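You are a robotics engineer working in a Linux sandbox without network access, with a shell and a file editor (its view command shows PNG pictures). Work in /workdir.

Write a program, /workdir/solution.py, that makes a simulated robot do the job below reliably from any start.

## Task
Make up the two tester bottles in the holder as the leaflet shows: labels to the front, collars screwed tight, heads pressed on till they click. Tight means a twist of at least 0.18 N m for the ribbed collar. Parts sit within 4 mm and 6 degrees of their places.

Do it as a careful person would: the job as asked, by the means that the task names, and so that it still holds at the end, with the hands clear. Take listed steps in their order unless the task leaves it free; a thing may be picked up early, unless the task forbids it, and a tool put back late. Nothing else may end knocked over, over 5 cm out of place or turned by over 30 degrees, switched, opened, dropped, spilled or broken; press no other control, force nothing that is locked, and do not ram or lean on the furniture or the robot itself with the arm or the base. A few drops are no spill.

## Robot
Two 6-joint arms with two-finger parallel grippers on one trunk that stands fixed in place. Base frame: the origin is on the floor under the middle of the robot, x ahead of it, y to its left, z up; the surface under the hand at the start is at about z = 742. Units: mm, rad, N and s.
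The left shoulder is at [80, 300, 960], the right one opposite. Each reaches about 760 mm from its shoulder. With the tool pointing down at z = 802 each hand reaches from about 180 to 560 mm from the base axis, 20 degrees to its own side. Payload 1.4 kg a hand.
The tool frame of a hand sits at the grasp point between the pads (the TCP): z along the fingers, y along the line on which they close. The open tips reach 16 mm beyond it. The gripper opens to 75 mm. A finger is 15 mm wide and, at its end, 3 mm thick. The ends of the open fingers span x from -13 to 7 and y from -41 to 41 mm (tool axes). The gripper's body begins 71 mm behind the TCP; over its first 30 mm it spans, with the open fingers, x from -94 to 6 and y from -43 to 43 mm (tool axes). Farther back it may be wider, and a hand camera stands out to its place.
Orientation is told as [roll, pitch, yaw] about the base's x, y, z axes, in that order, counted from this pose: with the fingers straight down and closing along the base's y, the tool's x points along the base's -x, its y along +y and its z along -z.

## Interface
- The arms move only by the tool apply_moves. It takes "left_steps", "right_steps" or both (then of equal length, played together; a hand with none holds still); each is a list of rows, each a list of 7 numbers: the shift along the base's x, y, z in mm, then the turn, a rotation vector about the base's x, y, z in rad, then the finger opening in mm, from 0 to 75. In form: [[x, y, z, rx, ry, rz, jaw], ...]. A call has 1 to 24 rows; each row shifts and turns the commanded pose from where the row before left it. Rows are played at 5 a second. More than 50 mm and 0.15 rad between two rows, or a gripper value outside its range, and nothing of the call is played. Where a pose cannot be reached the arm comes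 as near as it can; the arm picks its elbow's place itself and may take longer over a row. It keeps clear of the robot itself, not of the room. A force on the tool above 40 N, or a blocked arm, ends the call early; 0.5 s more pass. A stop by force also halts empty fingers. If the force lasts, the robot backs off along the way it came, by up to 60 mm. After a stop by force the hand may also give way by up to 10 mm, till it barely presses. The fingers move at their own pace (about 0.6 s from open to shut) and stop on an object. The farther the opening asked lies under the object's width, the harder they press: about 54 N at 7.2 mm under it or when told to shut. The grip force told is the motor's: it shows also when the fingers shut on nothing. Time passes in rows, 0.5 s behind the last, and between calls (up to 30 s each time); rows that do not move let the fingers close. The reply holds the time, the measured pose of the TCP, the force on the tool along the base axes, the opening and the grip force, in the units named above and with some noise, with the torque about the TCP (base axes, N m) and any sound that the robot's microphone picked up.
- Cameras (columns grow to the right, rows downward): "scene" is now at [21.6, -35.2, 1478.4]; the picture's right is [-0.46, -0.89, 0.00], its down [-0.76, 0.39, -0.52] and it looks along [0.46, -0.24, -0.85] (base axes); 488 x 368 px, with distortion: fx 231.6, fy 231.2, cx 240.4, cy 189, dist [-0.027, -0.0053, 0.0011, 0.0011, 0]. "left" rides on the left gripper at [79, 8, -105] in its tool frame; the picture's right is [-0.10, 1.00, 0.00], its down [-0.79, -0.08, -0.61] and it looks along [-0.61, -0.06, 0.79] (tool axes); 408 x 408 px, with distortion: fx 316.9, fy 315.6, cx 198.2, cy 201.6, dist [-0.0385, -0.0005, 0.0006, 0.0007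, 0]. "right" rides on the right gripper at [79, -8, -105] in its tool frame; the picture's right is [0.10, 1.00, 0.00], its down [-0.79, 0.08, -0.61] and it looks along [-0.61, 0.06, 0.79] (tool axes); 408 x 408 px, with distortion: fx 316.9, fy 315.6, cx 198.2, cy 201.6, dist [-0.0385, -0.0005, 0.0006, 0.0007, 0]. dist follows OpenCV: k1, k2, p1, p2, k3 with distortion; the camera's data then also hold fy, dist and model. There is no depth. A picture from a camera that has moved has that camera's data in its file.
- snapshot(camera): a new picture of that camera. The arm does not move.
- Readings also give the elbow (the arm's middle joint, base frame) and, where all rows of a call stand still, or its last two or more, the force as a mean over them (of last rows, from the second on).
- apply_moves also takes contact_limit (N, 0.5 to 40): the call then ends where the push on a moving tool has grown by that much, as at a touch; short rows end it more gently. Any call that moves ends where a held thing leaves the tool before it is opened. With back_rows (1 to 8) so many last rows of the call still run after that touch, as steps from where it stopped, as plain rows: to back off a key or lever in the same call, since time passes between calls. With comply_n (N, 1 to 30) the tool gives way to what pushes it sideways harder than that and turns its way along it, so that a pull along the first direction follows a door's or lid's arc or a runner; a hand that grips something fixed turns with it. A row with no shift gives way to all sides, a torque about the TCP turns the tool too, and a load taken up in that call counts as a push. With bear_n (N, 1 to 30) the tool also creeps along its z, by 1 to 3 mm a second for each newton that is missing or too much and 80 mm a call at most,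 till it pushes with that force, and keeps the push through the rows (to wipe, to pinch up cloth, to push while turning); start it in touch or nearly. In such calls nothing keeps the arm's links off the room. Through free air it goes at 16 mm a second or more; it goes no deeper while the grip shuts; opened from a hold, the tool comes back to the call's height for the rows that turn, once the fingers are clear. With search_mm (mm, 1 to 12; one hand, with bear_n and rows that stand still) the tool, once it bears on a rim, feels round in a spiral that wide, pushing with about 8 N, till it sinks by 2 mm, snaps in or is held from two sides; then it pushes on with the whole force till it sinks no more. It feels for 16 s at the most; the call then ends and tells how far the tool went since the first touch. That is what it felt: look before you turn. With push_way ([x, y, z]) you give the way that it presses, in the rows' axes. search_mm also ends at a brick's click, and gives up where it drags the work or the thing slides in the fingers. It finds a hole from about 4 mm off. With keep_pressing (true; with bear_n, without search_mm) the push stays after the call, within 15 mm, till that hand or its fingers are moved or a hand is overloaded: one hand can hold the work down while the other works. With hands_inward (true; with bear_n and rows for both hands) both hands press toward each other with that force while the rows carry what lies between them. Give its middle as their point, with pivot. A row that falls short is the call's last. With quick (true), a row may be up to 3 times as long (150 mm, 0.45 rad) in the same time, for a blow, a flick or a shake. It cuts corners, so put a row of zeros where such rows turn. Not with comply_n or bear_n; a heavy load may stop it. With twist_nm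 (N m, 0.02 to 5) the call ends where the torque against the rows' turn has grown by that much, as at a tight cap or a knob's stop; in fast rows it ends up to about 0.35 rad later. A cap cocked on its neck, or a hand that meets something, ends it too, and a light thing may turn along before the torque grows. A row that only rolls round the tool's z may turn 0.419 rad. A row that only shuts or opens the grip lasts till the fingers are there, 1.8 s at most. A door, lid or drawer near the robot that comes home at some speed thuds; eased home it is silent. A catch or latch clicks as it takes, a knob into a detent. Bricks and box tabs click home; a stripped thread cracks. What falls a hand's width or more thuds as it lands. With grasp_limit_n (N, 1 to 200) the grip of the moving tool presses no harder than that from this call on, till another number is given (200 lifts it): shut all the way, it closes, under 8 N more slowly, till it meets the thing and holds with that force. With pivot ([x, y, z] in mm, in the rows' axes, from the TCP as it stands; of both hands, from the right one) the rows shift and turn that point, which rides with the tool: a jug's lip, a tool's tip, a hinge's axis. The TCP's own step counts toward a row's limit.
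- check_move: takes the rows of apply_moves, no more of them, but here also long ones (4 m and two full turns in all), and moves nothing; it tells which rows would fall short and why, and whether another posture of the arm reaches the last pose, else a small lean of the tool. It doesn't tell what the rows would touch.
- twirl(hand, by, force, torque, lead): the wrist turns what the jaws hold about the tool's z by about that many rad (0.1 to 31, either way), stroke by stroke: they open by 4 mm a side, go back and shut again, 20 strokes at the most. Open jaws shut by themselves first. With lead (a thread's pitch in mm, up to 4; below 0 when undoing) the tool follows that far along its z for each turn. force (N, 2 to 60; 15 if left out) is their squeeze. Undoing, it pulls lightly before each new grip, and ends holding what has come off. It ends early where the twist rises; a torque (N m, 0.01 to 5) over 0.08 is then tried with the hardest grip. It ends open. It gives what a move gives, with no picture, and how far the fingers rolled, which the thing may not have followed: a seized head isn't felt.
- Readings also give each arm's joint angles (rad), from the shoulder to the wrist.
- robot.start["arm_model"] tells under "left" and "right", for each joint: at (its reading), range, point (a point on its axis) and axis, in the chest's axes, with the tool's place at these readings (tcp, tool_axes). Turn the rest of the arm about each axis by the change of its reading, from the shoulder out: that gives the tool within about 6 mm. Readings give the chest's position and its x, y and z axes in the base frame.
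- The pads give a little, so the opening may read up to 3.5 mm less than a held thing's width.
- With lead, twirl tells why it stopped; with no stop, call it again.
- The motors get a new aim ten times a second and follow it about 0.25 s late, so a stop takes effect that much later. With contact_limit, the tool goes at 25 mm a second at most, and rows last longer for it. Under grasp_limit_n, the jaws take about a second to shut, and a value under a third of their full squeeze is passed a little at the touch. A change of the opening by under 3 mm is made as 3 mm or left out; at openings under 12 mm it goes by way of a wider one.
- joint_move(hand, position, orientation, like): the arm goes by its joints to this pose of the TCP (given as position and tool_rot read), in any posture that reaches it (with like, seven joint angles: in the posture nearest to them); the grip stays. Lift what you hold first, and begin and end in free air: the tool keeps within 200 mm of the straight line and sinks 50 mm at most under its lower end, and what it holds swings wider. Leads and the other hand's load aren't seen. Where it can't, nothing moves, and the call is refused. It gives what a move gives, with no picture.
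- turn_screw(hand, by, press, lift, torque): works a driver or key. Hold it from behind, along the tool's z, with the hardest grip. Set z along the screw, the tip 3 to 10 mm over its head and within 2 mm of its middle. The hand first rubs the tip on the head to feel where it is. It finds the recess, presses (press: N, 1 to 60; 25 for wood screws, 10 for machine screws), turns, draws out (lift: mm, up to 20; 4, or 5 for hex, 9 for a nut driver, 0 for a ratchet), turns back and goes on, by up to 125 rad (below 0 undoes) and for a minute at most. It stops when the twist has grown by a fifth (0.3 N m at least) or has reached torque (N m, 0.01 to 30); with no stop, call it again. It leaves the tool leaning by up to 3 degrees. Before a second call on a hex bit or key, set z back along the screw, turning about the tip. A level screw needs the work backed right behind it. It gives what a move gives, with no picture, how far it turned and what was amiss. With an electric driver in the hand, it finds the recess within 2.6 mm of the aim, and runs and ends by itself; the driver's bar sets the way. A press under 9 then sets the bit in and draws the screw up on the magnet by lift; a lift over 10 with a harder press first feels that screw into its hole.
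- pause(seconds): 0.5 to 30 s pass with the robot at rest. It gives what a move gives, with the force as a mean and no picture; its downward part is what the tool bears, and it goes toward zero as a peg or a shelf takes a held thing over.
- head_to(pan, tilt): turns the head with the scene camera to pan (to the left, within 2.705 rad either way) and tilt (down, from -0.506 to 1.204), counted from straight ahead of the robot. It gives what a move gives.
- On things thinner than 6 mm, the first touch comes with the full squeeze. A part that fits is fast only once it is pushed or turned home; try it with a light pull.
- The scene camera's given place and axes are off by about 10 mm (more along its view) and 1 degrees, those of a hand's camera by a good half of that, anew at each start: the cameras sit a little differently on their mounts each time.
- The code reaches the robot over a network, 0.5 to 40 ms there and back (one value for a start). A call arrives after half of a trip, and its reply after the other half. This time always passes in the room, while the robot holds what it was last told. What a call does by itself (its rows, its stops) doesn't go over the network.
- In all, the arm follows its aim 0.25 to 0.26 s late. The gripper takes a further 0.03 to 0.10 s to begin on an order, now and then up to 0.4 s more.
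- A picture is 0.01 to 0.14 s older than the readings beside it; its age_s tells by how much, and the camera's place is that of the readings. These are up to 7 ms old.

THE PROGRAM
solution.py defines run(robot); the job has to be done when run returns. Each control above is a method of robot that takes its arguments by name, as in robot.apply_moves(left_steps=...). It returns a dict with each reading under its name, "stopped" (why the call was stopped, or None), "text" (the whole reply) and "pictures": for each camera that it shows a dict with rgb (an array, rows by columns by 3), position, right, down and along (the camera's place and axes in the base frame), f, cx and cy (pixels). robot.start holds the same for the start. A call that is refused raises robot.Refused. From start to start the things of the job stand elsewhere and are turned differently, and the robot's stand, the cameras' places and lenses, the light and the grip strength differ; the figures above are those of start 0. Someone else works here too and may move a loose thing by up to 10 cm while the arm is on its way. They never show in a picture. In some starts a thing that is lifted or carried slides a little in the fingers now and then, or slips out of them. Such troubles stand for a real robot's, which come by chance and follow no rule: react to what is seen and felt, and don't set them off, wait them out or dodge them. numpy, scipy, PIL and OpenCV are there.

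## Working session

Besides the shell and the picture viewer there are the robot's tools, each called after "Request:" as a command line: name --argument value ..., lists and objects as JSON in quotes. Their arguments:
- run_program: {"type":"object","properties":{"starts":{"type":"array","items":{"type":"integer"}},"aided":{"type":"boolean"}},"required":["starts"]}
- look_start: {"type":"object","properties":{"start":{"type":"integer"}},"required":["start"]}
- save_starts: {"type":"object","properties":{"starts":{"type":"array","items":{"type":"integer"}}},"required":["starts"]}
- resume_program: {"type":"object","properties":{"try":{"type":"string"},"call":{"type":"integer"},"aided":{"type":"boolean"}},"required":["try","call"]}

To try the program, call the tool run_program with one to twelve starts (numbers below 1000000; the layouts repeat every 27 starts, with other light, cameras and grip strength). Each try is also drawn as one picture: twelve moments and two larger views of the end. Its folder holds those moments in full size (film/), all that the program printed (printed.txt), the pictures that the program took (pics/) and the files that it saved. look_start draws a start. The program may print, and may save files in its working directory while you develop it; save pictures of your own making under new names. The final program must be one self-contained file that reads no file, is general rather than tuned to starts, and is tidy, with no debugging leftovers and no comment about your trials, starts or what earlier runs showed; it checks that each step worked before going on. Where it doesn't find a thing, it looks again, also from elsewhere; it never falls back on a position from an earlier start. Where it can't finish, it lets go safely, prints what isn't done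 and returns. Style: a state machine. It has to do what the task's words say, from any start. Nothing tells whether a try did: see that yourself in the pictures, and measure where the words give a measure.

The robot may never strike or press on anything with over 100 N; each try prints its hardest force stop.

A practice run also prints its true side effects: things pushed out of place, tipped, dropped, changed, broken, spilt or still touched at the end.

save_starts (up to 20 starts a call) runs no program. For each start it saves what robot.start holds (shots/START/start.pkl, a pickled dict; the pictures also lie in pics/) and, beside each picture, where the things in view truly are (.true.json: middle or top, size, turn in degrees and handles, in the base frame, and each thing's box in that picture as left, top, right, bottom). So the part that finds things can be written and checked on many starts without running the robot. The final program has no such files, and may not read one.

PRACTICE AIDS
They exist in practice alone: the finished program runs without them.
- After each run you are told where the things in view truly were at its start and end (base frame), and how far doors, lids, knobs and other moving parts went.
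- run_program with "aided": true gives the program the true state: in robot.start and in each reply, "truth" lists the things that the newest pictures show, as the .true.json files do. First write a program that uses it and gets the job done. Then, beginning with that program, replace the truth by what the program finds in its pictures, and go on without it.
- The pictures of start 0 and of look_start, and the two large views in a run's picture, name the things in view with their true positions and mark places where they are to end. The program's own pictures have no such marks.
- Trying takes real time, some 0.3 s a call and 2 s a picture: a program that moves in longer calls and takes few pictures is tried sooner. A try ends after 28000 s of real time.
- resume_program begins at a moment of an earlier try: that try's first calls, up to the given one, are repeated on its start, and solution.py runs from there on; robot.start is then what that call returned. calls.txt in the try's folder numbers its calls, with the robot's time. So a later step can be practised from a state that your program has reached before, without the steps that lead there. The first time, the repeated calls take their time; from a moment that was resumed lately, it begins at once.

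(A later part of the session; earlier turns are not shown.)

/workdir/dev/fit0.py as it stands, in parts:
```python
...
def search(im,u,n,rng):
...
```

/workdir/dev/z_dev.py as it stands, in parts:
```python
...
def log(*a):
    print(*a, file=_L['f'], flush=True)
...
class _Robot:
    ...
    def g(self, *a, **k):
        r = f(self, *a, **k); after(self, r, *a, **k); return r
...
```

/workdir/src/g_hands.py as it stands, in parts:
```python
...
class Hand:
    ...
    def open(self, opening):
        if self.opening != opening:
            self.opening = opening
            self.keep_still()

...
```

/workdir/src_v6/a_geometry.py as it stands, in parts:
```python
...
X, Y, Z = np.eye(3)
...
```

Request:
run_program --starts '[106,107,108,109,1110,2111,3112,4113,5114,6115,7116,8117]' --aided true

```text
start 106: the program ran to its end; ended at 752 s after 567 calls; force stops 0; side effects: none; picture: runs/040_start106/film.png
truly, at the start (base frame, mm): green bottle middle [534.0, 226.0, 834.0], turned 3.0 degrees; green neck ring middle [501.0, 359.0, 760.0], turned 104.0 degrees; pump middle [594.0, -184.0, 859.0], turned -89.0 degrees; pink bottle middle [560.0, 326.0, 834.0], turned -97.0 degrees; pink neck ring middle [454.0, 241.0, 760.0], turned 26.0 degrees; pump middle [595.0, -254.0, 859.0], turned -89.0 degrees; ribbed collar middle [505.0, -142.0, 764.0], turned -89.0 degrees; pump head middle [494.0, -244.0, 765.0], turned -89.0 degrees; ribbed collar middle [506.0, -194.0, 764.0], turned -89.0 degrees; pump head middle [494.0, -294.0, 765.0], turned -89.0 degrees; pump board middle [546.0, -219.0, 830.0], turned -89.0 degrees; bottle holder middle [513.0, 35.0, 772.0], turned -89.0 degrees; teal t-shirt middle [769.0, -425.0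, 774.0], its own corners (two of the hem, then the upper outer ends) [[832.0, -443.0, 747.0], [803.0, -356.0, 747.0], [772.0, -329.0, 747.0], [814.0, -507.0, 747.0]], the middle of its top edge [669.0, -406.0, 748.0], 20% lying open; bottle board middle [514.0, 281.0, 750.0], turned -97.0 degrees
truly, at the end (base frame, mm): green bottle middle [516.0, 85.0, 838.0], turned -89.0 degrees; green neck ring middle [516.0, 86.0, 892.0], turned 25.0 degrees; pump middle [517.0, 86.0, 863.0], turned -48.0 degrees; pink bottle middle [518.0, -15.0, 838.0], turned -89.0 degrees; pink neck ring middle [518.0, -14.0, 892.0], turned -14.0 degrees; pump middle [517.0, -14.0, 863.0], turned -54.0 degrees; ribbed collar middle [518.0, -15.0, 913.0], turned -87.0 degrees; pump head middle [504.0, 86.0, 957.0], turned -90.0 degrees; ribbed collar middle [516.0, 85.0, 913.0], turned -119.0 degrees; pump head middle [504.0, -14.0, 957.0], turned -89.0 degrees; bottle board middle [514.0, 281.0, 750.0], turned -97.0 degrees
Both testers are made up.

start 107: the program ran to its end; ended at 753 s after 547 calls; force stops 0; side effects: none; picture: runs/040_start107/film.png
truly, at the start (base frame, mm): green bottle middle [552.0, 47.0, 829.0], turned -104.0 degrees; green neck ring middle [444.0, 165.0, 752.0], turned 83.0 degrees; pump middle [459.0, -357.0, 854.0], turned -104.0 degrees; pink bottle middle [581.0, 157.0, 829.0], turned -33.0 degrees; pink neck ring middle [458.0, 94.0, 755.0], turned -171.0 degrees; pump middle [442.0, -425.0, 854.0], turned -104.0 degrees; ribbed collar middle [369.0, -274.0, 759.0], turned 1.0 degrees; pump head middle [346.0, -390.0, 760.0], turned -104.0 degrees; ribbed collar middle [371.0, -345.0, 759.0], turned -104.0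 degrees; pump head middle [333.0, -460.0, 760.0], turned 61.0 degrees; pump board middle [404.0, -380.0, 825.0], turned -104.0 degrees; bottle holder middle [437.0, -125.0, 767.0], turned -104.0 degrees; bottle board middle [525.0, 105.0, 745.0], turned -104.0 degrees
truly, at the end (base frame, mm): green bottle middle [453.0, -77.0, 833.0], turned -104.0 degrees; green neck ring middle [452.0, -77.0, 887.0], turned 70.0 degrees; pump middle [454.0, -77.0, 858.0], turned -64.0 degrees; pink bottle middle [429.0, -174.0, 833.0], turned -103.0 degrees; pink neck ring middle [429.0, -174.0, 887.0], turned 162.0 degrees; pump middle [429.0, -174.0, 858.0], turned -83.0 degrees; ribbed collar middle [453.0, -77.0, 908.0], turned 18.0 degrees; pump head middle [417.0, -171.0, 952.0], turned -105.0 degrees; ribbed collar middle [429.0, -174.0, 908.0], turned -25.0 degrees; pump head middle [441.0, -74.0, 952.0], turned -103.0 degrees; pump board middle [404.0, -380.0, 825.0], turned -104.0 degrees; teal t-shirt middle [566.0, -636.0, 769.0], its own corners (two of the hem, then the upper outer ends) [[623.0, -669.0, 743.0], [616.0, -577.0, 743.0], [594.0, -544.0, 742.0], [589.0, -726.0, 742.0]], the middle of its top edge [475.0, -591.0, 743.0], 20% lying open
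Both testers are made up.

start 108: the program ran to its end; ended at 840 s after 587 calls; force stops 0; side effects: none; picture: runs/040_start108/film.png
truly, at the start (base frame, mm): green bottle middle [530.0, -23.0, 828.0], turned 27.0 degrees; green neck ring middle [397.0, 76.0, 750.0], turned -99.0 degrees; pump middle [417.0, -440.0, 853.0], turned -104.0 degrees; pink bottle middle [531.0, 63.0, 828.0], turned -104.0 degrees; pink neck ring middle [371.0, -28.0, 750.0], turned 112.0 degrees; pump middle [400.0, -508.0, 853.0], turned -104.0 degrees; ribbed collar middle [342.0, -377.0, 758.0], turned -104.0 degrees; pump head middle [305.0, -473.0, 759.0], turned -104.0 degrees; ribbed collar middle [329.0, -428.0, 758.0], turned -104.0 degrees; pump head middle [293.0, -522.0, 759.0], turned -104.0 degrees; pump board middle [362.0, -462.0, 824.0], turned -104.0 degrees; bottle holder middle [393.0, -207.0, 766.0], turned -104.0 degrees; bottle board middle [480.0, 23.0, 744.0], turned -104.0 degrees
truly, at the end (base frame, mm): green bottle middle [410.0, -159.0, 832.0], turned -104.0 degrees; green neck ring middle [409.0, -160.0, 886.0], turned -93.0 degrees; pump middle [410.0, -159.0, 857.0], turned -62.0 degrees; pink bottle middle [386.0, -257.0, 832.0], turned -104.0 degrees; pink neck ring middle [387.0, -256.0, 886.0], turned 113.0 degrees; pump middle [387.0, -258.0, 857.0], turned -60.0 degrees; ribbed collar middle [410.0, -159.0, 907.0], turned -56.0 degrees; pump head middle [398.0, -156.0, 951.0], turned -104.0 degrees; ribbed collar middle [386.0, -257.0, 907.0], turned -52.0 degrees; pump head middle [374.0, -255.0, 951.0], turned -105.0 degrees; pump board middle [362.0, -463.0, 824.0], turned -103.0 degrees; teal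 t-shirt middle [526.0, -718.0, 768.0], its own corners (two of the hem, then the upper outer ends) [[583.0, -750.0, 742.0], [576.0, -658.0, 742.0], [553.0, -625.0, 741.0], [550.0, -808.0, 741.0]], the middle of its top edge [435.0, -673.0, 742.0], 20% lying open; bottle holder middle [393.0, -207.0, 766.0], turned -104.0 degrees
green bottle for the holder: it is not where it was
Both testers are made up.

start 109: the program ran to its end; ended at 1273 s after 888 calls; force stops 0; side effects: none; picture: runs/040_start109/film.png
truly, at the start (base frame, mm): green bottle middle [578.0, 166.0, 823.0], turned -107.0 degrees; green neck ring middle [472.0, 256.0, 747.0], turned -87.0 degrees; pump middle [498.0, -234.0, 848.0], turned -102.0 degrees; pink bottle middle [608.0, 261.0, 823.0], turned -107.0 degrees; pink neck ring middle [524.0, 217.0, 749.0], turned 19.0 degrees; pump middle [483.0, -303.0, 848.0], turned -102.0 degrees; ribbed collar middle [426.0, -142.0, 751.0], turned -21.0 degrees; pump head middle [387.0, -271.0, 754.0], turned -102.0 degrees; ribbed collar middle [410.0, -225.0, 753.0], turned -102.0 degrees; pump head middle [376.0, -320.0, 754.0], turned -102.0 degrees; pump board middle [444.0, -259.0, 819.0], turned -102.0 degrees
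truly, at the end (base frame, mm): green bottle middle [482.0, 44.0, 827.0], turned -102.0 degrees; green neck ring middle [480.0, 43.0, 881.0], turned -104.0 degrees; pump middle [482.0, 44.0, 852.0], turned -72.0 degrees; pink bottle middle [461.0, -53.0, 827.0], turned -103.0 degrees; pink neck ring middle [459.0, -53.0, 881.0], turned -103.0 degrees; pump middle [461.0, -53.0, 852.0], turned -8.0 degrees; ribbed collar middle [461.0, -53.0, 902.0], turned -99.0 degrees; pump head middle [448.0, -50.0, 946.0], turned -102.0 degrees; ribbed collar middle [482.0, 44.0, 902.0], turned -79.0 degrees; pump head middle [469.0, 47.0, 946.0], turned -103.0 degrees; pump board middle [444.0, -259.0, 819.0], turned -102.0 degrees
collar for the pink bottle: it did not go down tight
collar for the pink bottle: it did not go down tight
Both testers are made up.

start 1110: the program ran to its end; ended at 766 s after 552 calls; force stops 0; side effects: none; picture: runs/040_start1110/film.png
truly, at the start (base frame, mm): green bottle middle [513.0, 99.0, 834.0], turned -90.0 degrees; green neck ring middle [457.0, 159.0, 760.0], turned 156.0 degrees; pump middle [523.0, -308.0, 859.0], turned -90.0 degrees; pink bottle middle [513.0, 199.0, 834.0], turned -90.0 degrees; pink neck ring middle [415.0, 93.0, 760.0], turned -1.0 degrees; pump middle [522.0, -378.0, 859.0], turned -90.0 degrees; ribbed collar middle [435.0, -264.0, 764.0], turned -90.0 degrees; pump head middle [422.0, -366.0, 765.0], turned -90.0 degrees; ribbed collar middle [435.0, -316.0, 764.0], turned -90.0 degrees; pump head middle [421.0, -416.0, 765.0], turned -90.0 degrees; bottle board middle [473.0, 149.0, 750.0], turned -90.0 degrees; pump board middle [475.0, -343.0, 830.0], turned -90.0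 degrees
truly, at the end (base frame, mm): green bottle middle [446.0, -33.0, 838.0], turned -89.0 degrees; green neck ring middle [445.0, -33.0, 892.0], turned 105.0 degrees; pump middle [447.0, -33.0, 863.0], turned -55.0 degrees; pink bottle middle [448.0, -133.0, 838.0], turned -89.0 degrees; pink neck ring middle [448.0, -134.0, 892.0], turned -16.0 degrees; pump middle [449.0, -134.0, 863.0], turned -29.0 degrees; ribbed collar middle [446.0, -33.0, 913.0], turned -28.0 degrees; pump head middle [434.0, -33.0, 957.0], turned -89.0 degrees; ribbed collar middle [448.0, -133.0, 913.0], turned -4.0 degrees; pump head middle [436.0, -135.0, 957.0], turned -88.0 degrees; pump board middle [475.0, -343.0, 830.0], turned -90.0 degrees
Both testers are made up.

start 2111: the program ran to its end; ended at 808 s after 606 calls; force stops 0; side effects: none; picture: runs/040_start2111/film.png
truly, at the start (base frame, mm): green bottle middle [518.0, 7.0, 822.0], turned -99.0 degrees; green neck ring middle [589.0, 35.0, 740.0], turned 28.0 degrees; pump middle [464.0, -405.0, 847.0], turned -99.0 degrees; pink bottle middle [533.0, 106.0, 822.0], turned -99.0 degrees; pink neck ring middle [405.0, 110.0, 746.0], turned 148.0 degrees; pump middle [453.0, -474.0, 847.0], turned -99.0 degrees; ribbed collar middle [383.0, -349.0, 752.0], turned -99.0 degrees; pump head middle [355.0, -448.0, 753.0], turned -99.0 degrees; ribbed collar middle [376.0, -400.0, 752.0], turned -99.0 degrees; pump head middle [348.0, -497.0, 753.0], turned -99.0 degrees; pump board middle [411.0, -432.0, 818.0], turned -99.0 degrees; bottle board middle [486.0, 62.0, 738.0], turned -99.0 degrees
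truly, at the end (base frame, mm): green bottle middle [432.0, -127.0, 826.0], turned -100.0 degrees; green neck ring middle [433.0, -127.0, 880.0], turned -69.0 degrees; pump middle [433.0, -126.0, 851.0], turned -56.0 degrees; pink bottle middle [417.0, -225.0, 826.0], turned -99.0 degrees; pink neck ring middle [416.0, -225.0, 880.0], turned 132.0 degrees; pump middle [417.0, -226.0, 851.0], turned -58.0 degrees; ribbed collar middle [432.0, -127.0, 901.0], turned -45.0 degrees; pump head middle [420.0, -124.0, 945.0], turned -99.0 degrees; ribbed collar middle [417.0, -225.0, 901.0], turned -44.0 degrees; pump head middle [404.0, -224.0, 945.0], turned -98.0 degrees; pump board middle [411.0, -432.0, 818.0], turned -99.0 degrees
Both testers are made up.

start 3112: the program ran to its end; ended at 799 s after 578 calls; force stops 0; side effects: none; picture: runs/040_start3112/film.png
truly, at the start (base frame, mm): green bottle middle [517.0, -28.0, 837.0], turned -110.0 degrees; green neck ring middle [439.0, 117.0, 763.0], turned 18.0 degrees; pump middle [421.0, -430.0, 862.0], turned -104.0 degrees; pink bottle middle [552.0, 66.0, 837.0], turned -110.0 degrees; pink neck ring middle [441.0, -22.0, 763.0], turned -74.0 degrees; pump middle [404.0, -498.0, 862.0], turned -104.0 degrees; ribbed collar middle [346.0, -367.0, 767.0], turned -104.0 degrees; pump head middle [322.0, -468.0, 768.0], turned -83.0 degrees; ribbed collar middle [334.0, -417.0, 767.0], turned -104.0 degrees; pump head middle [297.0, -511.0, 768.0], turned -104.0 degrees; pump board middle [366.0, -452.0, 833.0], turned -104.0 degrees; bottle board middle [497.0, 33.0, 753.0], turned -110.0 degrees; teal t-shirt middle [530.0, -708.0, 777.0], its own corners (two of the hem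, then the upper outer ends) [[586.0, -740.0, 751.0], [579.0, -649.0, 751.0], [557.0, -615.0, 751.0], [553.0, -798.0, 751.0]], the middle of its top edge [438.0, -663.0, 751.0], 20% lying open; orange towel middle [736.0, 188.0, 776.0], its own corners [[754.0, 61.0, 751.0], [695.0, 207.0, 753.0], [786.0, 217.0, 787.0], [752.0, 104.0, 792.0]], 17% lying open
truly, at the end (base frame, mm): green bottle middle [415.0, -150.0, 841.0], turned -104.0 degrees; green neck ring middle [414.0, -150.0, 895.0], turned -37.0 degrees; pump middle [415.0, -150.0, 866.0], turned -38.0 degrees; pink bottle middle [391.0, -246.0, 841.0], turned -104.0 degrees; pink neck ring middle [389.0, -246.0, 895.0], turned -102.0 degrees; pump middle [391.0, -247.0, 866.0], turned -75.0 degrees; ribbed collar middle [415.0, -150.0, 916.0], turned -50.0 degrees; pump head middle [402.0, -147.0, 960.0], turned -105.0 degrees; ribbed collar middle [391.0, -246.0, 916.0], turned -37.0 degrees; pump head middle [379.0, -244.0, 960.0], turned -105.0 degrees; pump board middle [366.0, -452.0, 833.0], turned -104.0 degrees; teal t-shirt middle [530.0, -708.0, 777.0], its own corners (two of the hem, then the upper outer ends) [[586.0, -740.0, 751.0], [579.0, -649.0, 751.0], [557.0, -615.0, 751.0], [553.0, -798.0, 751.0]], the middle of its top edge [438.0, -663.0, 751.0], 20% lying open; bottle holder middle [398.0, -197.0, 775.0], turned -104.0 degrees
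Both testers are made up.

start 4113: the program ran to its end; ended at 874 s after 625 calls; force stops 0; side effects: none; picture: runs/040_start4113/film.png
truly, at the start (base frame, mm): green bottle middle [527.0, 227.0, 834.0], turned 18.0 degrees; green neck ring middle [493.0, 358.0, 760.0], turned -84.0 degrees; pump middle [537.0, -184.0, 859.0], turned -92.0 degrees; pink bottle middle [551.0, 331.0, 834.0], turned -92.0 degrees; pink neck ring middle [616.0, 202.0, 752.0], turned -133.0 degrees; pump middle [534.0, -254.0, 859.0], turned -92.0 degrees; ribbed collar middle [471.0, -129.0, 764.0], turned -159.0 degrees; pump head middle [434.0, -238.0, 765.0], turned -92.0 degrees; ribbed collar middle [449.0, -189.0, 764.0], turned -92.0 degrees; pump head middle [432.0, -288.0, 765.0], turned -92.0 degrees; pump board middle [488.0, -217.0, 830.0], turned -92.0 degrees; bottle board middle [509.0, 283.0, 750.0], turned -92.0 degrees; bottle holder middle [468.0, 39.0, 772.0], turned -92.0 degrees; teal t-shirt middle [699.0, -435.0, 774.0], its own corners (two of the hem, then the upper outer ends) [[761.0, -455.0, 748.0], [736.0, -367.0, 748.0], [707.0, -339.0, 747.0], [739.0, -519.0, 747.0]], the middle of its top edge [600.0, -409.0, 748.0], 20% lying open; orange towel middle [723.0, 484.0, 772.0], its own corners [[765.0, 364.0, 747.0], [679.0, 495.0, 749.0], [766.0, 523.0, 783.0], [755.0, 405.0, 789.0]], 17% lying open; tester leaflet middle [780.0, 93.0, 879.0], turned -87.0 degrees
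truly, at the end (base frame, mm): green bottle middle [475.0, 89.0, 838.0], turned -93.0 degrees; green neck ring middle [474.0, 90.0, 892.0], turned -129.0 degrees; pump middle [476.0, 89.0, 863.0], turned -35.0 degrees; pink bottle middle [471.0, -11.0, 838.0], turned -93.0 degrees; pink neck ring middle [470.0, -11.0, 892.0], turned -163.0 degrees; pump middle [471.0, -11.0, 863.0], turned -20.0 degrees; ribbed collar middle [471.0, -11.0, 913.0], turned -140.0 degrees; pump head middle [463.0, 90.0, 957.0], turned -93.0 degrees; ribbed collar middle [475.0, 89.0, 913.0], turned -79.0 degrees; pump head middle [458.0, -11.0, 957.0], turned -93.0 degrees
Both testers are made up.

start 5114: the program ran to its end; ended at 810 s after 593 calls; force stops 0; side effects: none; picture: runs/040_start5114/film.png
truly, at the start (base frame, mm): green bottle middle [486.0, 157.0, 835.0], turned 48.0 degrees; pump middle [555.0, -241.0, 860.0], turned -84.0 degrees; pink bottle middle [473.0, 233.0, 835.0], turned -21.0 degrees; pink neck ring middle [392.0, 145.0, 761.0], turned -30.0 degrees; pump middle [562.0, -310.0, 860.0], turned -84.0 degrees; ribbed collar middle [463.0, -207.0, 765.0], turned -84.0 degrees; pump head middle [461.0, -310.0, 766.0], turned -84.0 degrees; ribbed collar middle [469.0, -259.0, 765.0], turned -84.0 degrees; pump head middle [505.0, -354.0, 766.0], turned 61.0 degrees; bottle board middle [450.0, 231.0, 751.0], turned -84.0 degrees; pump board middle [511.0, -280.0, 831.0], turned -84.0 degrees; orange towel middle [644.0, 447.0, 773.0], its own corners [[703.0, 333.0, 748.0], [599.0, 451.0, 750.0], [681.0, 491.0, 784.0], [687.0, 373.0, 790.0]], 17% lying open
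truly, at the end (base frame, mm): green bottle middle [455.0, 20.0, 839.0], turned -84.0 degrees; green neck ring middle [454.0, 19.0, 893.0], turned -48.0 degrees; pump middle [456.0, 20.0, 864.0], turned -23.0 degrees; pink bottle middle [465.0, -79.0, 839.0], turned -85.0 degrees; pink neck ring middle [464.0, -79.0, 893.0], turned -79.0 degrees; pump middle [466.0, -79.0, 864.0], turned -52.0 degrees; ribbed collar middle [465.0, -79.0, 914.0], turned -74.0 degrees; pump head middle [443.0, 19.0, 958.0], turned -84.0 degrees; ribbed collar middle [455.0, 20.0, 914.0], turned -136.0 degrees; pump head middle [453.0, -80.0, 958.0], turned -85.0 degrees
Both testers are made up.

start 6115: the program ran to its end; ended at 813 s after 593 calls; force stops 0; side effects: none; picture: runs/040_start6115/film.png
truly, at the start (base frame, mm): green bottle middle [458.0, 222.0, 829.0], turned -84.0 degrees; green neck ring middle [366.0, 328.0, 755.0], turned -39.0 degrees; pump middle [549.0, -179.0, 854.0], turned -80.0 degrees; pink bottle middle [463.0, 307.0, 829.0], turned -81.0 degrees; pink neck ring middle [388.0, 254.0, 755.0], turned -21.0 degrees; pump middle [562.0, -248.0, 854.0], turned -80.0 degrees; ribbed collar middle [455.0, -153.0, 759.0], turned -80.0 degrees; pump head middle [460.0, -255.0, 760.0], turned -80.0 degrees; ribbed collar middle [464.0, -204.0, 759.0], turned -80.0 degrees; pump head middle [469.0, -305.0, 760.0], turned -80.0 degrees; bottle board middle [413.0, 267.0, 745.0], turned -84.0 degrees; bottle holder middle [433.0, 23.0, 767.0], turned -80.0 degrees; orange towel middle [585.0, 513.0, 768.0], its own corners [[653.0, 404.0, 743.0], [540.0, 514.0, 745.0], [619.0, 560.0, 779.0], [634.0, 443.0, 784.0]], 17%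 lying open; pump board middle [508.0, -222.0, 825.0], turned -80.0 degrees
truly, at the end (base frame, mm): green bottle middle [429.0, 73.0, 833.0], turned -80.0 degrees; green neck ring middle [429.0, 72.0, 887.0], turned -28.0 degrees; pump middle [430.0, 73.0, 858.0], turned -18.0 degrees; pink bottle middle [447.0, -25.0, 833.0], turned -80.0 degrees; pink neck ring middle [446.0, -26.0, 887.0], turned -72.0 degrees; pump middle [447.0, -25.0, 858.0], turned -61.0 degrees; ribbed collar middle [429.0, 73.0, 908.0], turned -88.0 degrees; pump head middle [417.0, 71.0, 953.0], turned -80.0 degrees; ribbed collar middle [447.0, -25.0, 908.0], turned -106.0 degrees; pump head middle [434.0, -27.0, 952.0], turned -80.0 degrees; bottle board middle [413.0, 267.0, 745.0], turned -84.0 degrees; orange towel middle [585.0, 513.0, 768.0], its own corners [[653.0, 404.0, 743.0], [540.0, 514.0, 745.0], [619.0, 560.0, 779.0], [634.0, 443.0, 784.0]], 17% lying open
Both testers are made up.

start 7116: the program ran to its end; ended at 696 s after 483 calls; force stops 1, the hardest at 40 N; side effects: none; picture: runs/040_start7116/film.png
truly, at the start (base frame, mm): green bottle middle [589.0, 53.0, 822.0], turned -103.0 degrees; green neck ring middle [466.0, 173.0, 740.0], turned 56.0 degrees; pump middle [555.0, -351.0, 847.0], turned -96.0 degrees; pink bottle middle [598.0, 170.0, 822.0], turned -151.0 degrees; pink neck ring middle [504.0, 112.0, 748.0], turned -24.0 degrees; ribbed collar middle [461.0, -274.0, 752.0], turned -168.0 degrees; pump head middle [449.0, -400.0, 753.0], turned -96.0 degrees; ribbed collar middle [467.0, -351.0, 752.0], turned -96.0 degrees; pump head middle [444.0, -449.0, 753.0], turned -96.0 degrees; bottle holder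 middle [499.0, -124.0, 760.0], turned -96.0 degrees; pump board middle [504.0, -381.0, 818.0], turned -96.0 degrees
truly, at the end (base frame, mm): green bottle middle [509.0, -75.0, 826.0], turned -95.0 degrees; green neck ring middle [509.0, -75.0, 880.0], turned 33.0 degrees; pump middle [509.0, -75.0, 851.0], turned -61.0 degrees; pink bottle middle [499.0, -175.0, 826.0], turned -95.0 degrees; pink neck ring middle [499.0, -175.0, 880.0], turned -57.0 degrees; pump middle [499.0, -175.0, 851.0], turned -62.0 degrees; ribbed collar middle [509.0, -75.0, 901.0], turned -172.0 degrees; pump head middle [449.0, -400.0, 753.0], turned -96.0 degrees; ribbed collar middle [467.0, -351.0, 752.0], turned -96.0 degrees; pump head middle [444.0, -449.0, 753.0], turned -96.0 degrees; pump board middle [504.0, -381.0, 818.0], turned -96.0 degrees
pink bottle for the holder: it is not where it was
collar for the green bottle: the left arm stopped in row 1 (left hand): the force on the tool passed its limit at 40 N (the readings are from after the stop); the commanded pose is now the measured one
collar for the green bottle: it is not where it was
collar for the green bottle: it is not where it was
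collar for the green bottle: it is not where it was
collar for the green bottle: it is not where it was
collar for the green bottle: it is not where it was
collar for the green bottle: it is not where it was
collar for the green bottle: it is not where it was
collar for the green bottle: it is not where it was
Not done: collar for the green bottle; collar for the pink bottle; head for the green bottle; head for the pink bottle

start 8117: the program ran to its end; ended at 1154 s after 820 calls; force stops 0; side effects: none; picture: runs/040_start8117/film.png
truly, at the start (base frame, mm): green bottle middle [543.0, 86.0, 819.0], turned -80.0 degrees; pump middle [540.0, -307.0, 844.0], turned -88.0 degrees; pink bottle middle [531.0, 209.0, 819.0], turned -90.0 degrees; pink neck ring middle [396.0, 133.0, 742.0], turned 170.0 degrees; ribbed collar middle [450.0, -267.0, 749.0], turned -88.0 degrees; pump head middle [441.0, -370.0, 750.0], turned -88.0 degrees; ribbed collar middle [452.0, -319.0, 749.0], turned -88.0 degrees; pump head middle [443.0, -420.0, 750.0], turned -88.0 degrees; pump board middle [493.0, -344.0, 815.0], turned -88.0 degrees; bottle holder middle [463.0, -86.0, 757.0], turned -90.0 degrees; bottle board middle [492.0, 159.0, 735.0], turned -90.0 degrees
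truly, at the end (base frame, mm): green bottle middle [468.0, -36.0, 823.0], turned -90.0 degrees; green neck ring middle [469.0, -35.0, 877.0], turned -125.0 degrees; pump middle [468.0, -36.0, 848.0], turned -60.0 degrees; pink bottle middle [468.0, -136.0, 823.0], turned -90.0 degrees; pink neck ring middle [467.0, -136.0, 877.0], turned 161.0 degrees; pump middle [468.0, -136.0, 848.0], turned -34.0 degrees; ribbed collar middle [468.0, -36.0, 898.0], turned -77.0 degrees; pump head middle [455.0, -36.0, 942.0], turned -90.0 degrees; ribbed collar middle [468.0, -136.0, 898.0], turned -89.0 degrees; pump head middle [455.0, -136.0, 942.0], turned -90.0 degrees; pump board middle [493.0, -344.0, 815.0], turned -88.0 degrees
collar for the green bottle: it did not go down tight
collar for the pink bottle: it did not go down tight
Both testers are made up.
```

```bash
cd /workdir; n=$(grep -n 'passed its limit' runs/040_start7116/log.txt | head -1 | cut -d: -f1); grep -n '^== TIGHTEN' runs/040_start7116/log.txt | head -1; sed -n "$((n-16)),$((n+18))p" runs/040_start7116/log.txt | sed -E 's/ +/ /g; s/\[ /[/g; s/ (bobo|pubo|piri|pu1|co1|he0|he1)[0-9]+:[0-9]+//g' | cut -c1-230
```

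```text
450:== TIGHTEN step6 collar call331 cpu72
 c414 t560 l n3 d[0. 0. 0.] r[0. 0. 0.] j0 {'grasp_limit_n': 45} -> [505.1 -77.4 910.6] F[-1.8 3.6 0.5] M[-0.01, -0.04, 0.07] g30.9/43.5 Y84
 c415 t564 l n24 d[-0.1 4.8 -0.4] r[0.1 -0.8 -44.4] j0 {'twist_nm': 0.38} -> [507.4 -75.1 911.3] F[-2.5 2.9 0. ] M[-0.09, -0.02, 0.0] g30.3/38.3 stopped in row 10 (left hand): the torque grew by the amount asked; th Y85
 c416 t565 l n2 d[0. 0. 0.] r[0. 0. 0.] j48 -> [507.4 -74.9 911.4] F[0.6 -0.4 -0.8] M[0.03, 0.01, 0.0] g47.9/0.0 Y85
 c417 t566 l n3 d[-2.9 -2.2 -1.8] r[1. 0.7 13.1] j48 -> [505.3 -76.8 910.2] F[-3.3 5.6 0.4] M[-0.03, 0.03, -0.09] g47.9/0.0 Y85
 c418 t568 l n3 d[0. 0. 0.] r[0. 0. 0.] j0 {'grasp_limit_n': 45} -> [505.9 -76.9 911.1] F[1.2 -3.9 0.4] M[0.07, -0.02, -0.01] g30.9/44.1 Y85
 c419 t569 l n24 d[-0.3 4.5 -0.2] r[0.1 -0.6 -44.4] j0 {'twist_nm': 0.38} -> [507.1 -75.2 911.3] F[-3.5 5.2 -0.6] M[-0.04, -0.06, 0.03] g30.9/43.3 stopped in row 4 (left hand): the torque grew by the amount asked; the Y86
 c420 t570 l n2 d[0. 0. 0.] r[0. 0. 0.] j48 -> [507. -75.3 911.4] F[-1.1 0.7 0.5] M[-0.03, 0.01, 0.0] g47.9/0.0 Y85
 c421 t571 l n2 d[-2.6 -2.1 -1.8] r[0.3 0.9 2.2] j48 -> [503.8 -78. 909.9] F[-4.8 7.3 -1.1] M[-0.01, -0.01, -0.06] g47.9/0.1 Y85
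 c422 t573 l n3 d[0. 0. 0.] r[0. 0. 0.] j0 {'grasp_limit_n': 45} -> [504.3 -77.8 910. ] F[0.4 -0.7 1.7] M[0.03, 0.07, -0.07] g30.9/43.4 Y86
 c423 t574 l n24 d[0.1 4.8 -0.1] r[0.1 -0.7 -44.4] j0 {'twist_nm': 0.38} -> [505.9 -75.5 910.3] F[-4.1 6. -1. ] M[-0.06, -0.02, -0.04] g30.9/43.5 stopped in row 4 (left hand): the torque grew by the amount asked; the Y87
 c424 t575 l n2 d[0. 0. 0.] r[0. 0. 0.] j48 -> [505.8 -75.6 910.5] F[-0.3 1.3 -0.8] M[-0.02, 0.0, -0.02] g47.9/0.0 Y87
 c425 t576 l n2 d[-1.4 -1.8 -0.8] r[0.4 0.5 2.7] j48 -> [504. -78. 909.3] F[-4.2 6.1 -0.1] M[-0.04, 0.01, -0.03] g47.9/0.1 Y87
 c426 t578 l n3 d[0. 0. 0.] r[0. 0. 0.] j0 {'grasp_limit_n': 45} -> [504. -77.7 909.3] F[-1.7 3.8 0.1] M[-0.01, -0.01, -0.01] g30.9/39.5 Y87
 c427 t579 l n24 d[0.1 4.8 0.1] r[0.1 -0.7 -44.4] j0 {'twist_nm': 0.38} -> [505.1 -76.3 908.6] F[-3.5 4.3 0. ] M[-0.03, 0.05, 0.02] g30.9/39.4 stopped in row 4 (left hand): the torque grew by the amount asked; the Y86
 c428 t580 l n2 d[0. 0. 0.] r[0. 0. 0.] j48 -> [505.3 -76.9 909.9] F[-1.3 1.9 0.2] M[-0.02, -0.01, -0.01] g47.9/0.0 Y86
 c429 t581 l n2 d[-0.6 -1. 0.9] r[0.4 0.1 1.5] j48 -> [505.5 -77.3 910.5] F[-3.8 7.2 -0.3] M[-0.05, 0.02, -0.03] g47.9/0.1 Y86
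 c430 t582 l n3 d[0. 0. 0.] r[0. 0. 0.] j0 {'grasp_limit_n': 45} -> [505.9 -76.9 910.4] F[3.3 -5.1 -0.2] M[0.0, 0.04, -0.03] g32.0/0.1 stopped in row 1 (left hand): the force on the tool passed its limit a Y77
!! Trouble the left arm stopped in row 1 (left hand): the force on the tool passed its limit at 40 N (the readings are fr
== RECOVER step6 collar call430 cpu73
 c431 t583 l n2 d[0. 0. 0.] r[0. 0. 0.] j0 -> [506. -76.9 910.1] F[-0.1 1.5 0. ] M[0.0, -0.05, 0.03] g30.3/44.2 
 c432 t584 l n2 d[0. 0. 0.] r[0. 0. 0.] j42 -> [506. -77. 909.9] F[0. 0.9 -1.1] M[-0.03, -0.04, 0.0] g42.2/0.0 
 c433 t585 l n5 d[-27.3 -5.3 34.7] r[-0. 0.2 0. ] j42 -> [478.4 -82.3 942.3] F[-2.2 4.4 -1.2] M[-0.05, 0.02, -0.05] g42.2/0.0 
 lag [0.2 0.1 2.8] [-0.2 0.7 -12.5 14.1 1.8 4. ]
 c434 t586 r n2 d[0. 0. 0.] r[0. 0. 0.] j48 -> [234.8 -501.8 1041.9] F[-1.1 0.5 0.3] M[0.01, 0.0, -0.03] g47.9/0.1 
 c435 t592 l n24 d[-236. 596.5 95.2] r[-19.4 34.7 43.3] j42 -> [242.3 515.6 1038.5] F[-1.2 -1.5 -2. ] M[0.06, 0.02, 0.05] g42.2/0.0 
 c436 t592 l n1 d[-18.9 -1.8 -1.9] r[-2.1 -0.1 1.9] j42 -> [223.5 513.5 1038. ] F[1.5 0.8 -0.2] M[0.04, -0.03, 0.01] g42.2/0.1 
== CHOOSE step6 collar call436 cpu73
 p160 s ho184:64 grbo43:75 pibo54:77 grri8:54 pu08:71 co022:83 seat[0.7 -0.2 6.2] ax[0. -0.1] btilt0.0 T[4.5 -8.7 8.7] T[3.6 -8.4 2.6]
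== TIGHTEN step6 collar call437 cpu74
 c438 t598 l n22 d[253.7 -594.9 -86.8] r[19.4 -33.5 -46.8] j42 -> [478.2 -79.9 953.4] F[-1.7 0.9 -0.2] M[0.02, 0.01, -0.03] g42.2/0.0 Y77
 lag [-0.9 -2.3 -2.6] [3.9 7.8 -4. 0.5 2.3 9.5]
 c439 t599 l n2 d[0. 0. 0.] r[0. 0. 0.] j48 -> [477.7 -80.4 952.1] F[-2.3 2.6 -1. ] M[0.04, 0.02, -0.01] g48.3/0.0 Y77
 p161 l grbo69:69 pibo31:84 grri91:81 pu051:100 co0102:32 seat[0.7 -0.2 6.2] ax[0. -0.1] btilt0.3 T[4.5 -9.2 8.8] T[3.8 -8.5 2.7]
!! Trouble it is not where it was
== RECOVER step6 collar call440 cpu74
```

```bash
cd /workdir && cat > dev/ys9.py <<'E'
import re,sys,numpy as np
for r in sys.argv[1:]:
    a,b=r.split('_'); prev=None; o=''
    for l in open(f'/workdir/runs/{a}_start{b}/log.txt'):
        if l.startswith('=='):
            if o: print(r,o); print()
            o=''; prev=None; head=l.split()[2]; continue
        m=re.match(r"   c(\d+) t\d+ (\w) n(\d+) d\[(.*?)\] r\[(.*?)\] j(\d+) (.*?)-> \[(.*?)\] F\[(.*?)\] M\[(.*?)\] g(\S+)/.* Y(\d+)",l)
        if not m: continue
        kind='s' if 'grasp' in m[7] else 't' if 'twist' in m[7] else 'o' if not np.any(np.array(m[4].split(),float)) and not np.any(np.array(m[5].split(),float)) else 'm'
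        y=int(m[12]); dy=0 if prev is None else (y-prev+180)%360-180; prev=y
        if not o: o=f'{head} {m[2]} c{m[1]}'
        if kind=='t': o+=f" {'T' if 'torque grew' in l else 't'}{dy}"
        elif abs(dy)>1: o+=f' {kind}{dy}'
E
python3 dev/ys9.py 040_109 040_8117 040_7116
```

```text
040_109 step6 r c292 t108 t108 t110 t109 t110 t110 T79 T1 T1 T1 T-1

040_109 step7 l c393 t109 t110 t110 t109 t107 t110 T79 s-6 T4 o-67 t41 T26 s-8 T6 T17 T10 T0 T10 T1 T0 T2 T7 T0 T1 T0 T0 T0 T0 T0 T0 T0 T0 T0 T0 T0 T0 T0

040_109 step7 r c537 T0 T0 T0 T-1 T-1 T0 T0 T-1 T0 T-1 T0 T0 T0 T0 T0 T-1 T0 T0 T0 T-1 T0 T0 T0 T0 T0 T0 T0 T0 T0 T0 T0 T0 T0

040_109 step7 r c679 T0 T1 T-1 T0 T0 T0 T0 T0 T0 T1 T1 T0 T0 T1 T0 T1 T0 T-1 T1 T0 T0 T0 T0 T0 T0 T-1 T1 T1 T-1 T-1 T1 T-1 T0

040_8117 step6 r c335 t108 t109 t108 t108 t109 t110 T83 T1 T1 T3 T21 T0 T0 T0 T0 T3 T0 T0 T0 T0 T-1 T1 T0 T0 T0 T0 T0 T-1 T-1 T5 T0 T0 T1

040_8117 step6 l c479 T10 T0 T1 T1 T0

040_8117 step7 l c563 t107 t108 t110 t108 t109 t109 T82 s-9 T8 T8 T2 T1 s-29 T19 T3 s-8 T6 o-25 T23 s-6 T7 s-9 T8 o-18 T19 s-4 T8 T1 T-1 T0 T2 T1 T0 T0 s-17 T9 s-3 T7 T0 T0 T0 T3 T0

040_8117 step7 r c706 T50 T0 T0 T-1 T0

040_7116 step6 r c332 t98 t99 t100 t99 t100 t97 t101 T45 T1 T1 T4 T0 T7 T1 T0 T1 T1 T1 T1 T1 T1 T1 T-1 s-9

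040_7116 step6 l c438

040_7116 step6 l c445

040_7116 step6 l c451

040_7116 step6 l c457

040_7116 step6 l c463

040_7116 step6 l c469

040_7116 step6 l c475

040_7116 step6 l c481
```

```bash
cd /workdir && cat > dev/ys10.py <<'E'
import re,sys,glob,numpy as np
def series(d):
    out=[]; cur=None
    for l in open(d+'/log.txt'):
        if l.startswith('=='):
            cur=[]; prev=None
            if 'TIGHTEN' in l: out.append((l.split()[2],cur))
            continue
        m=re.match(r"   c(\d+) t\d+ (\w) n(\d+) d\[(.*?)\] r\[(.*?)\] j(\d+) (.*?)-> \[(.*?)\] F\[(.*?)\] M\[(.*?)\] g(\S+)/(\S+) .* Y(\d+)",l)
        if not m: continue
        r=np.array(m[5].split(),float)
        kind='s' if 'grasp' in m[7] else 't' if 'twist' in m[7] else 'o' if not np.any(np.array(m[4].split(),float)) and not np.any(r) else 'm'
        y=int(m[13]); dy=0 if prev is None else (y-prev+180)%360-180; prev=y
        if kind=='s': cur.append(dict(arm=m[2],s=dy,t=0,o=0,back=np.nan,stop=False,row=0,f=float(m[12])))
        elif not cur: continue
        elif kind=='t':
            k=re.search(r'stopped in row (\d+)',l); cur[-1]['t']+=dy; cur[-1]['stop']='torque grew' in l; cur[-1]['row']+=int(k[1]) if k else int(m[3])
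        elif kind=='o': cur[-1]['o']=dy
        elif np.isnan(cur[-1]['back']): cur[-1]['back']=r[2]
    return out
if __name__=='__main__':
  for r in sys.argv[1:]:
    a,b=r.split('_')
    for st,S in series(f'/workdir/runs/{a}_start{b}'):
        if S: print(r,st,S[0]['arm'],S[-1]['f'],' '.join(f"{x['back']:.0f}/{x['t']}" for x in S if x['stop']))
E
python3 dev/ys10.py 040_109 040_8117 040_7116 040_106 040_107 038_89 039_100
```

```text
040_109 step6 l 41.6 79/79 2/1 2/1 1/1 -0/-1
040_109 step7 r 41.0 79/79 4/4 74/67 7/6 19/17 11/10 1/0 10/10 1/1 2/0 2/2 9/7 8/0 2/1 9/0 5/0 2/0 8/0 2/0 6/0 6/0 6/0 9/0 6/0 8/0 2/0 8/0
040_109 step7 r 41.7 4/0 8/0 2/0 6/-1 6/-1 2/0 9/0 2/-1 7/0 2/-1 1/0 7/0 9/0 4/0 9/0 1/-1 4/0 6/0 6/0 9/-1 3/0 9/0 9/0 6/0 2/0 7/0 10/0 6/0 2/0 9/0 3/0 4/0 2/0
040_109 step7 r 40.8 10/0 7/1 3/-1 10/0 2/0 9/0 7/0 10/0 2/0 8/1 10/1 3/0 2/0 7/1 11/0 9/1 10/0 7/-1 2/1 9/0 1/0 9/0 2/0 10/0 2/0 7/-1 10/1 10/1 8/-1 1/-1 6/1 2/-1 -0/0
040_8117 step6 l 44.1 89/83 4/1 2/1 4/3 21/21 9/0 9/0 9/0 9/0 12/3 11/0 12/0 2/0 12/0 12/-1 12/1 2/0 12/0 11/0 12/0 12/0 2/-1 3/-1 15/5 2/0 5/0 0/1
040_8117 step6 l 43.2 26/10 3/0 1/1 1/1 -0/0
040_8117 step7 r 44.2 82/82 9/8 8/8 8/2 3/1 21/19 3/3 6/6 33/23 7/7 8/8 21/19 8/8 3/1 4/-1 4/0 8/2 6/1 2/0 7/0 10/9 8/7 7/0 8/0 5/0 11/3 12/0
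040_8117 step7 r 42.9 61/50 2/0 1/0 0/-1 -0/0
040_7116 step6 l 0.1 44/45 3/1 1/1 6/4 2/0 9/7 11/1 2/0 3/1 11/1 11/1 3/1 13/1 2/1 3/1 2/-1
040_106 step6 l 40.3 78/79 7/7 6/6 2/1 4/0 5/3 0/1
040_106 step7 r 40.1 78/78 2/1 2/1 1/2 0/2
040_107 step6 l 40.6 78/78 4/5 2/1 4/4 -0/2
040_107 step7 r 40.1 98/86 2/2 2/1 2/2 -0/1
038_89 step6 l 43.2 83/84 7/1 3/1 8/1 4/0 2/1 2/1 16/13 1/1 0/1 2/0 9/8 1/0 1/0 1/0 -0/-1
038_89 step7 r 43.5 83/82 1/2 11/11 76/59 5/1 6/1 2/0 6/1 6/1 6/0 2/0 4/0 1/1 6/1 6/0 5/0 5/0 5/0 8/1 5/0 5/1 3/0 -0/2
039_100 step6 l 50.1 77/78 4/1 4/1 2/0 5/1 8/3 6/5 2/1 4/1 6/3 2/1 7/1 3/1 2/0 2/0 16/14 3/4 2/1 8/6 1/0 1/0 1/0 -0/0
039_100 step7 r 50.4 55/55 26/24 9/8 3/2 10/9 13/6 18/14 8/8 8/7 2/2 2/1 9/8 3/2 3/2 1/-1 -0/1
```

```bash
cd /workdir/dev && cat > ys11.py <<'E'
from ys10 import *
import collections
A=[]
for d in sorted(glob.glob('/workdir/runs/0*_start*')):
    if int(d.split('/')[-1][:3])<32: continue
    try: ss=series(d)
    except Exception: continue
    for st,S in ss:
        k=next((i for i,x in enumerate(S) if x['stop']),None)
        if k is not None: A.append(S[k:])
print(len(A),sum(map(len,A)))
def tab(name,f):
    C=collections.defaultdict(lambda:[0,0,0])
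    for S in A:
        for i,x in enumerate(S):
            if x['stop']: c=C[f(S,i)]; c[0]+=1; c[1]+=x['o']<-3; c[2]+=x['o']<-12
    print(name,'; '.join(f'{k}: {v[1]},{v[2]}/{v[0]}' for k,v in sorted(C.items())))
def turned(S,i): return S[i]['back'] if i<len(S)-1 else 2
def run(S,i,lim):
    n=0
    while i-n>=0 and S[i-n]['stop'] and turned(S,i-n)<lim: n+=1
    return min(n,7)
tab('index',lambda S,i:min(i,8))
tab('turned',lambda S,i:int(np.digitize(turned(S,i),[3,5,8,11,15,25])))
tab('true t',lambda S,i:int(np.digitize(S[i]['t'],[2,5,8,11,15,25])))
tab('run5',lambda S,i:run(S,i,5)); tab('run14',lambda S,i:run(S,i,14))
tab('run14 & last<5',lambda S,i:run(S,i,14)*(turned(S,i)<5))
tab('run14 & last2<5',lambda S,i:run(S,i,14)*(run(S,i,5)>1))
E
python3 ys11.py
```

```text
148 1477
index 0: 25,12/148; 1: 15,12/123; 2: 7,5/123; 3: 5,2/143; 4: 5,3/116; 5: 2,1/79; 6: 2,2/93; 7: 2,2/58; 8: 7,6/402
turned 0: 10,10/512; 1: 5,4/127; 2: 5,4/121; 3: 9,6/125; 4: 5,3/73; 5: 7,2/65; 6: 29,16/262
true t 0: 7,7/640; 1: 10,8/253; 2: 6,4/94; 3: 7,4/46; 4: 7,4/27; 5: 5,3/56; 6: 28,15/169
run5 0: 55,31/646; 1: 11,10/250; 2: 2,2/169; 3: 1,1/124; 4: 1,1/96
run14 0: 36,18/331; 1: 15,12/188; 2: 7,7/165; 3: 5,3/145; 4: 3,1/130; 5: 2,2/63; 6: 1,1/43; 7: 1,1/220
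run14 & last<5 0: 55,31/646; 1: 8,7/114; 2: 3,3/121; 3: 3,3/112; 4: 0,0/102; 5: 1,1/43; 6: 0,0/25; 7: 0,0/122
run14 & last2<5 0: 66,41/896; 2: 2,2/85; 3: 1,1/93; 4: 0,0/88; 5: 1,1/33; 6: 0,0/19; 7: 0,0/71
```

```bash
cd /workdir/dev && cat > ys12.py <<'E'
from ys10 import *
for d in sorted(glob.glob('/workdir/runs/0*_start*')):
    if int(d.split('/')[-1][:3])<32: continue
    try: ss=series(d)
    except Exception: continue
    for st,S in ss:
        e=[f"{i}:{x['back']:.0f}/{x['t']}{'T' if x['stop'] else ''}" for i,x in enumerate(S[:-1]) if x['back']-x['t']>14 and not (x['row']>24 and x['t']>20)]
        if e: print(d.split('/')[-1],st,S[0]['arm'],S[0]['f'],len(S),*e)
E
python3 ys12.py
```

```text
032_start27 step6 r 42.7 20 7:89/0 10:18/0
032_start27 step7 r 43.0 14 7:78/0
032_start29 step6 l 42.6 17 7:88/0
032_start29 step7 r 43.2 17 7:85/0
032_start30 step6 l 44.0 23 7:79/0
032_start30 step7 r 39.2 14 7:81/0
032_start38 step6 l 40.3 14 7:94/0
032_start38 step7 r 40.4 14 7:78/0
032_start40 step6 l 40.0 20 7:80/0 13:17/0
032_start40 step7 r 39.9 14 7:77/0
032_start41 step6 l 44.3 14 7:78/0
032_start41 step7 r 45.5 17 7:82/0 10:24/0
032_start47 step6 l 40.8 29 7:78/0 13:35/0 19:20/0
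032_start47 step7 r 40.6 14 7:77/0
032_start48 step6 l 42.5 20 7:81/0 13:22/0
032_start48 step7 l 43.4 14 7:92/0
032_start49 step6 l 45.6 33 8:68/0 23:17/0 26:16/0
032_start49 step7 r 43.1 14 7:80/0
032_start51 step6 l 43.4 14 7:80/0
032_start51 step7 r 44.1 32 7:80/0 25:20/0
032_start52 step6 l 41.7 14 7:81/0
032_start52 step7 r 40.5 32 7:78/0 10:36/0 22:17/0
032_start53 step6 l 40.1 14 7:80/0
032_start53 step7 r 40.3 14 7:80/0
034_start32 step6 r 40.9 19 10:16/0T 11:21/5T
034_start33 step6 l 41.5 15 12:16/2T
035_start54 step6 r 43.1 12 7:18/3T
038_start85 step7 r 43.4 11 6:110/95
040_start108 step7 r 42.9 21 6:95/80T 14:14/-1T
040_start8117 step6 l 43.6 5 0:26/10T
```

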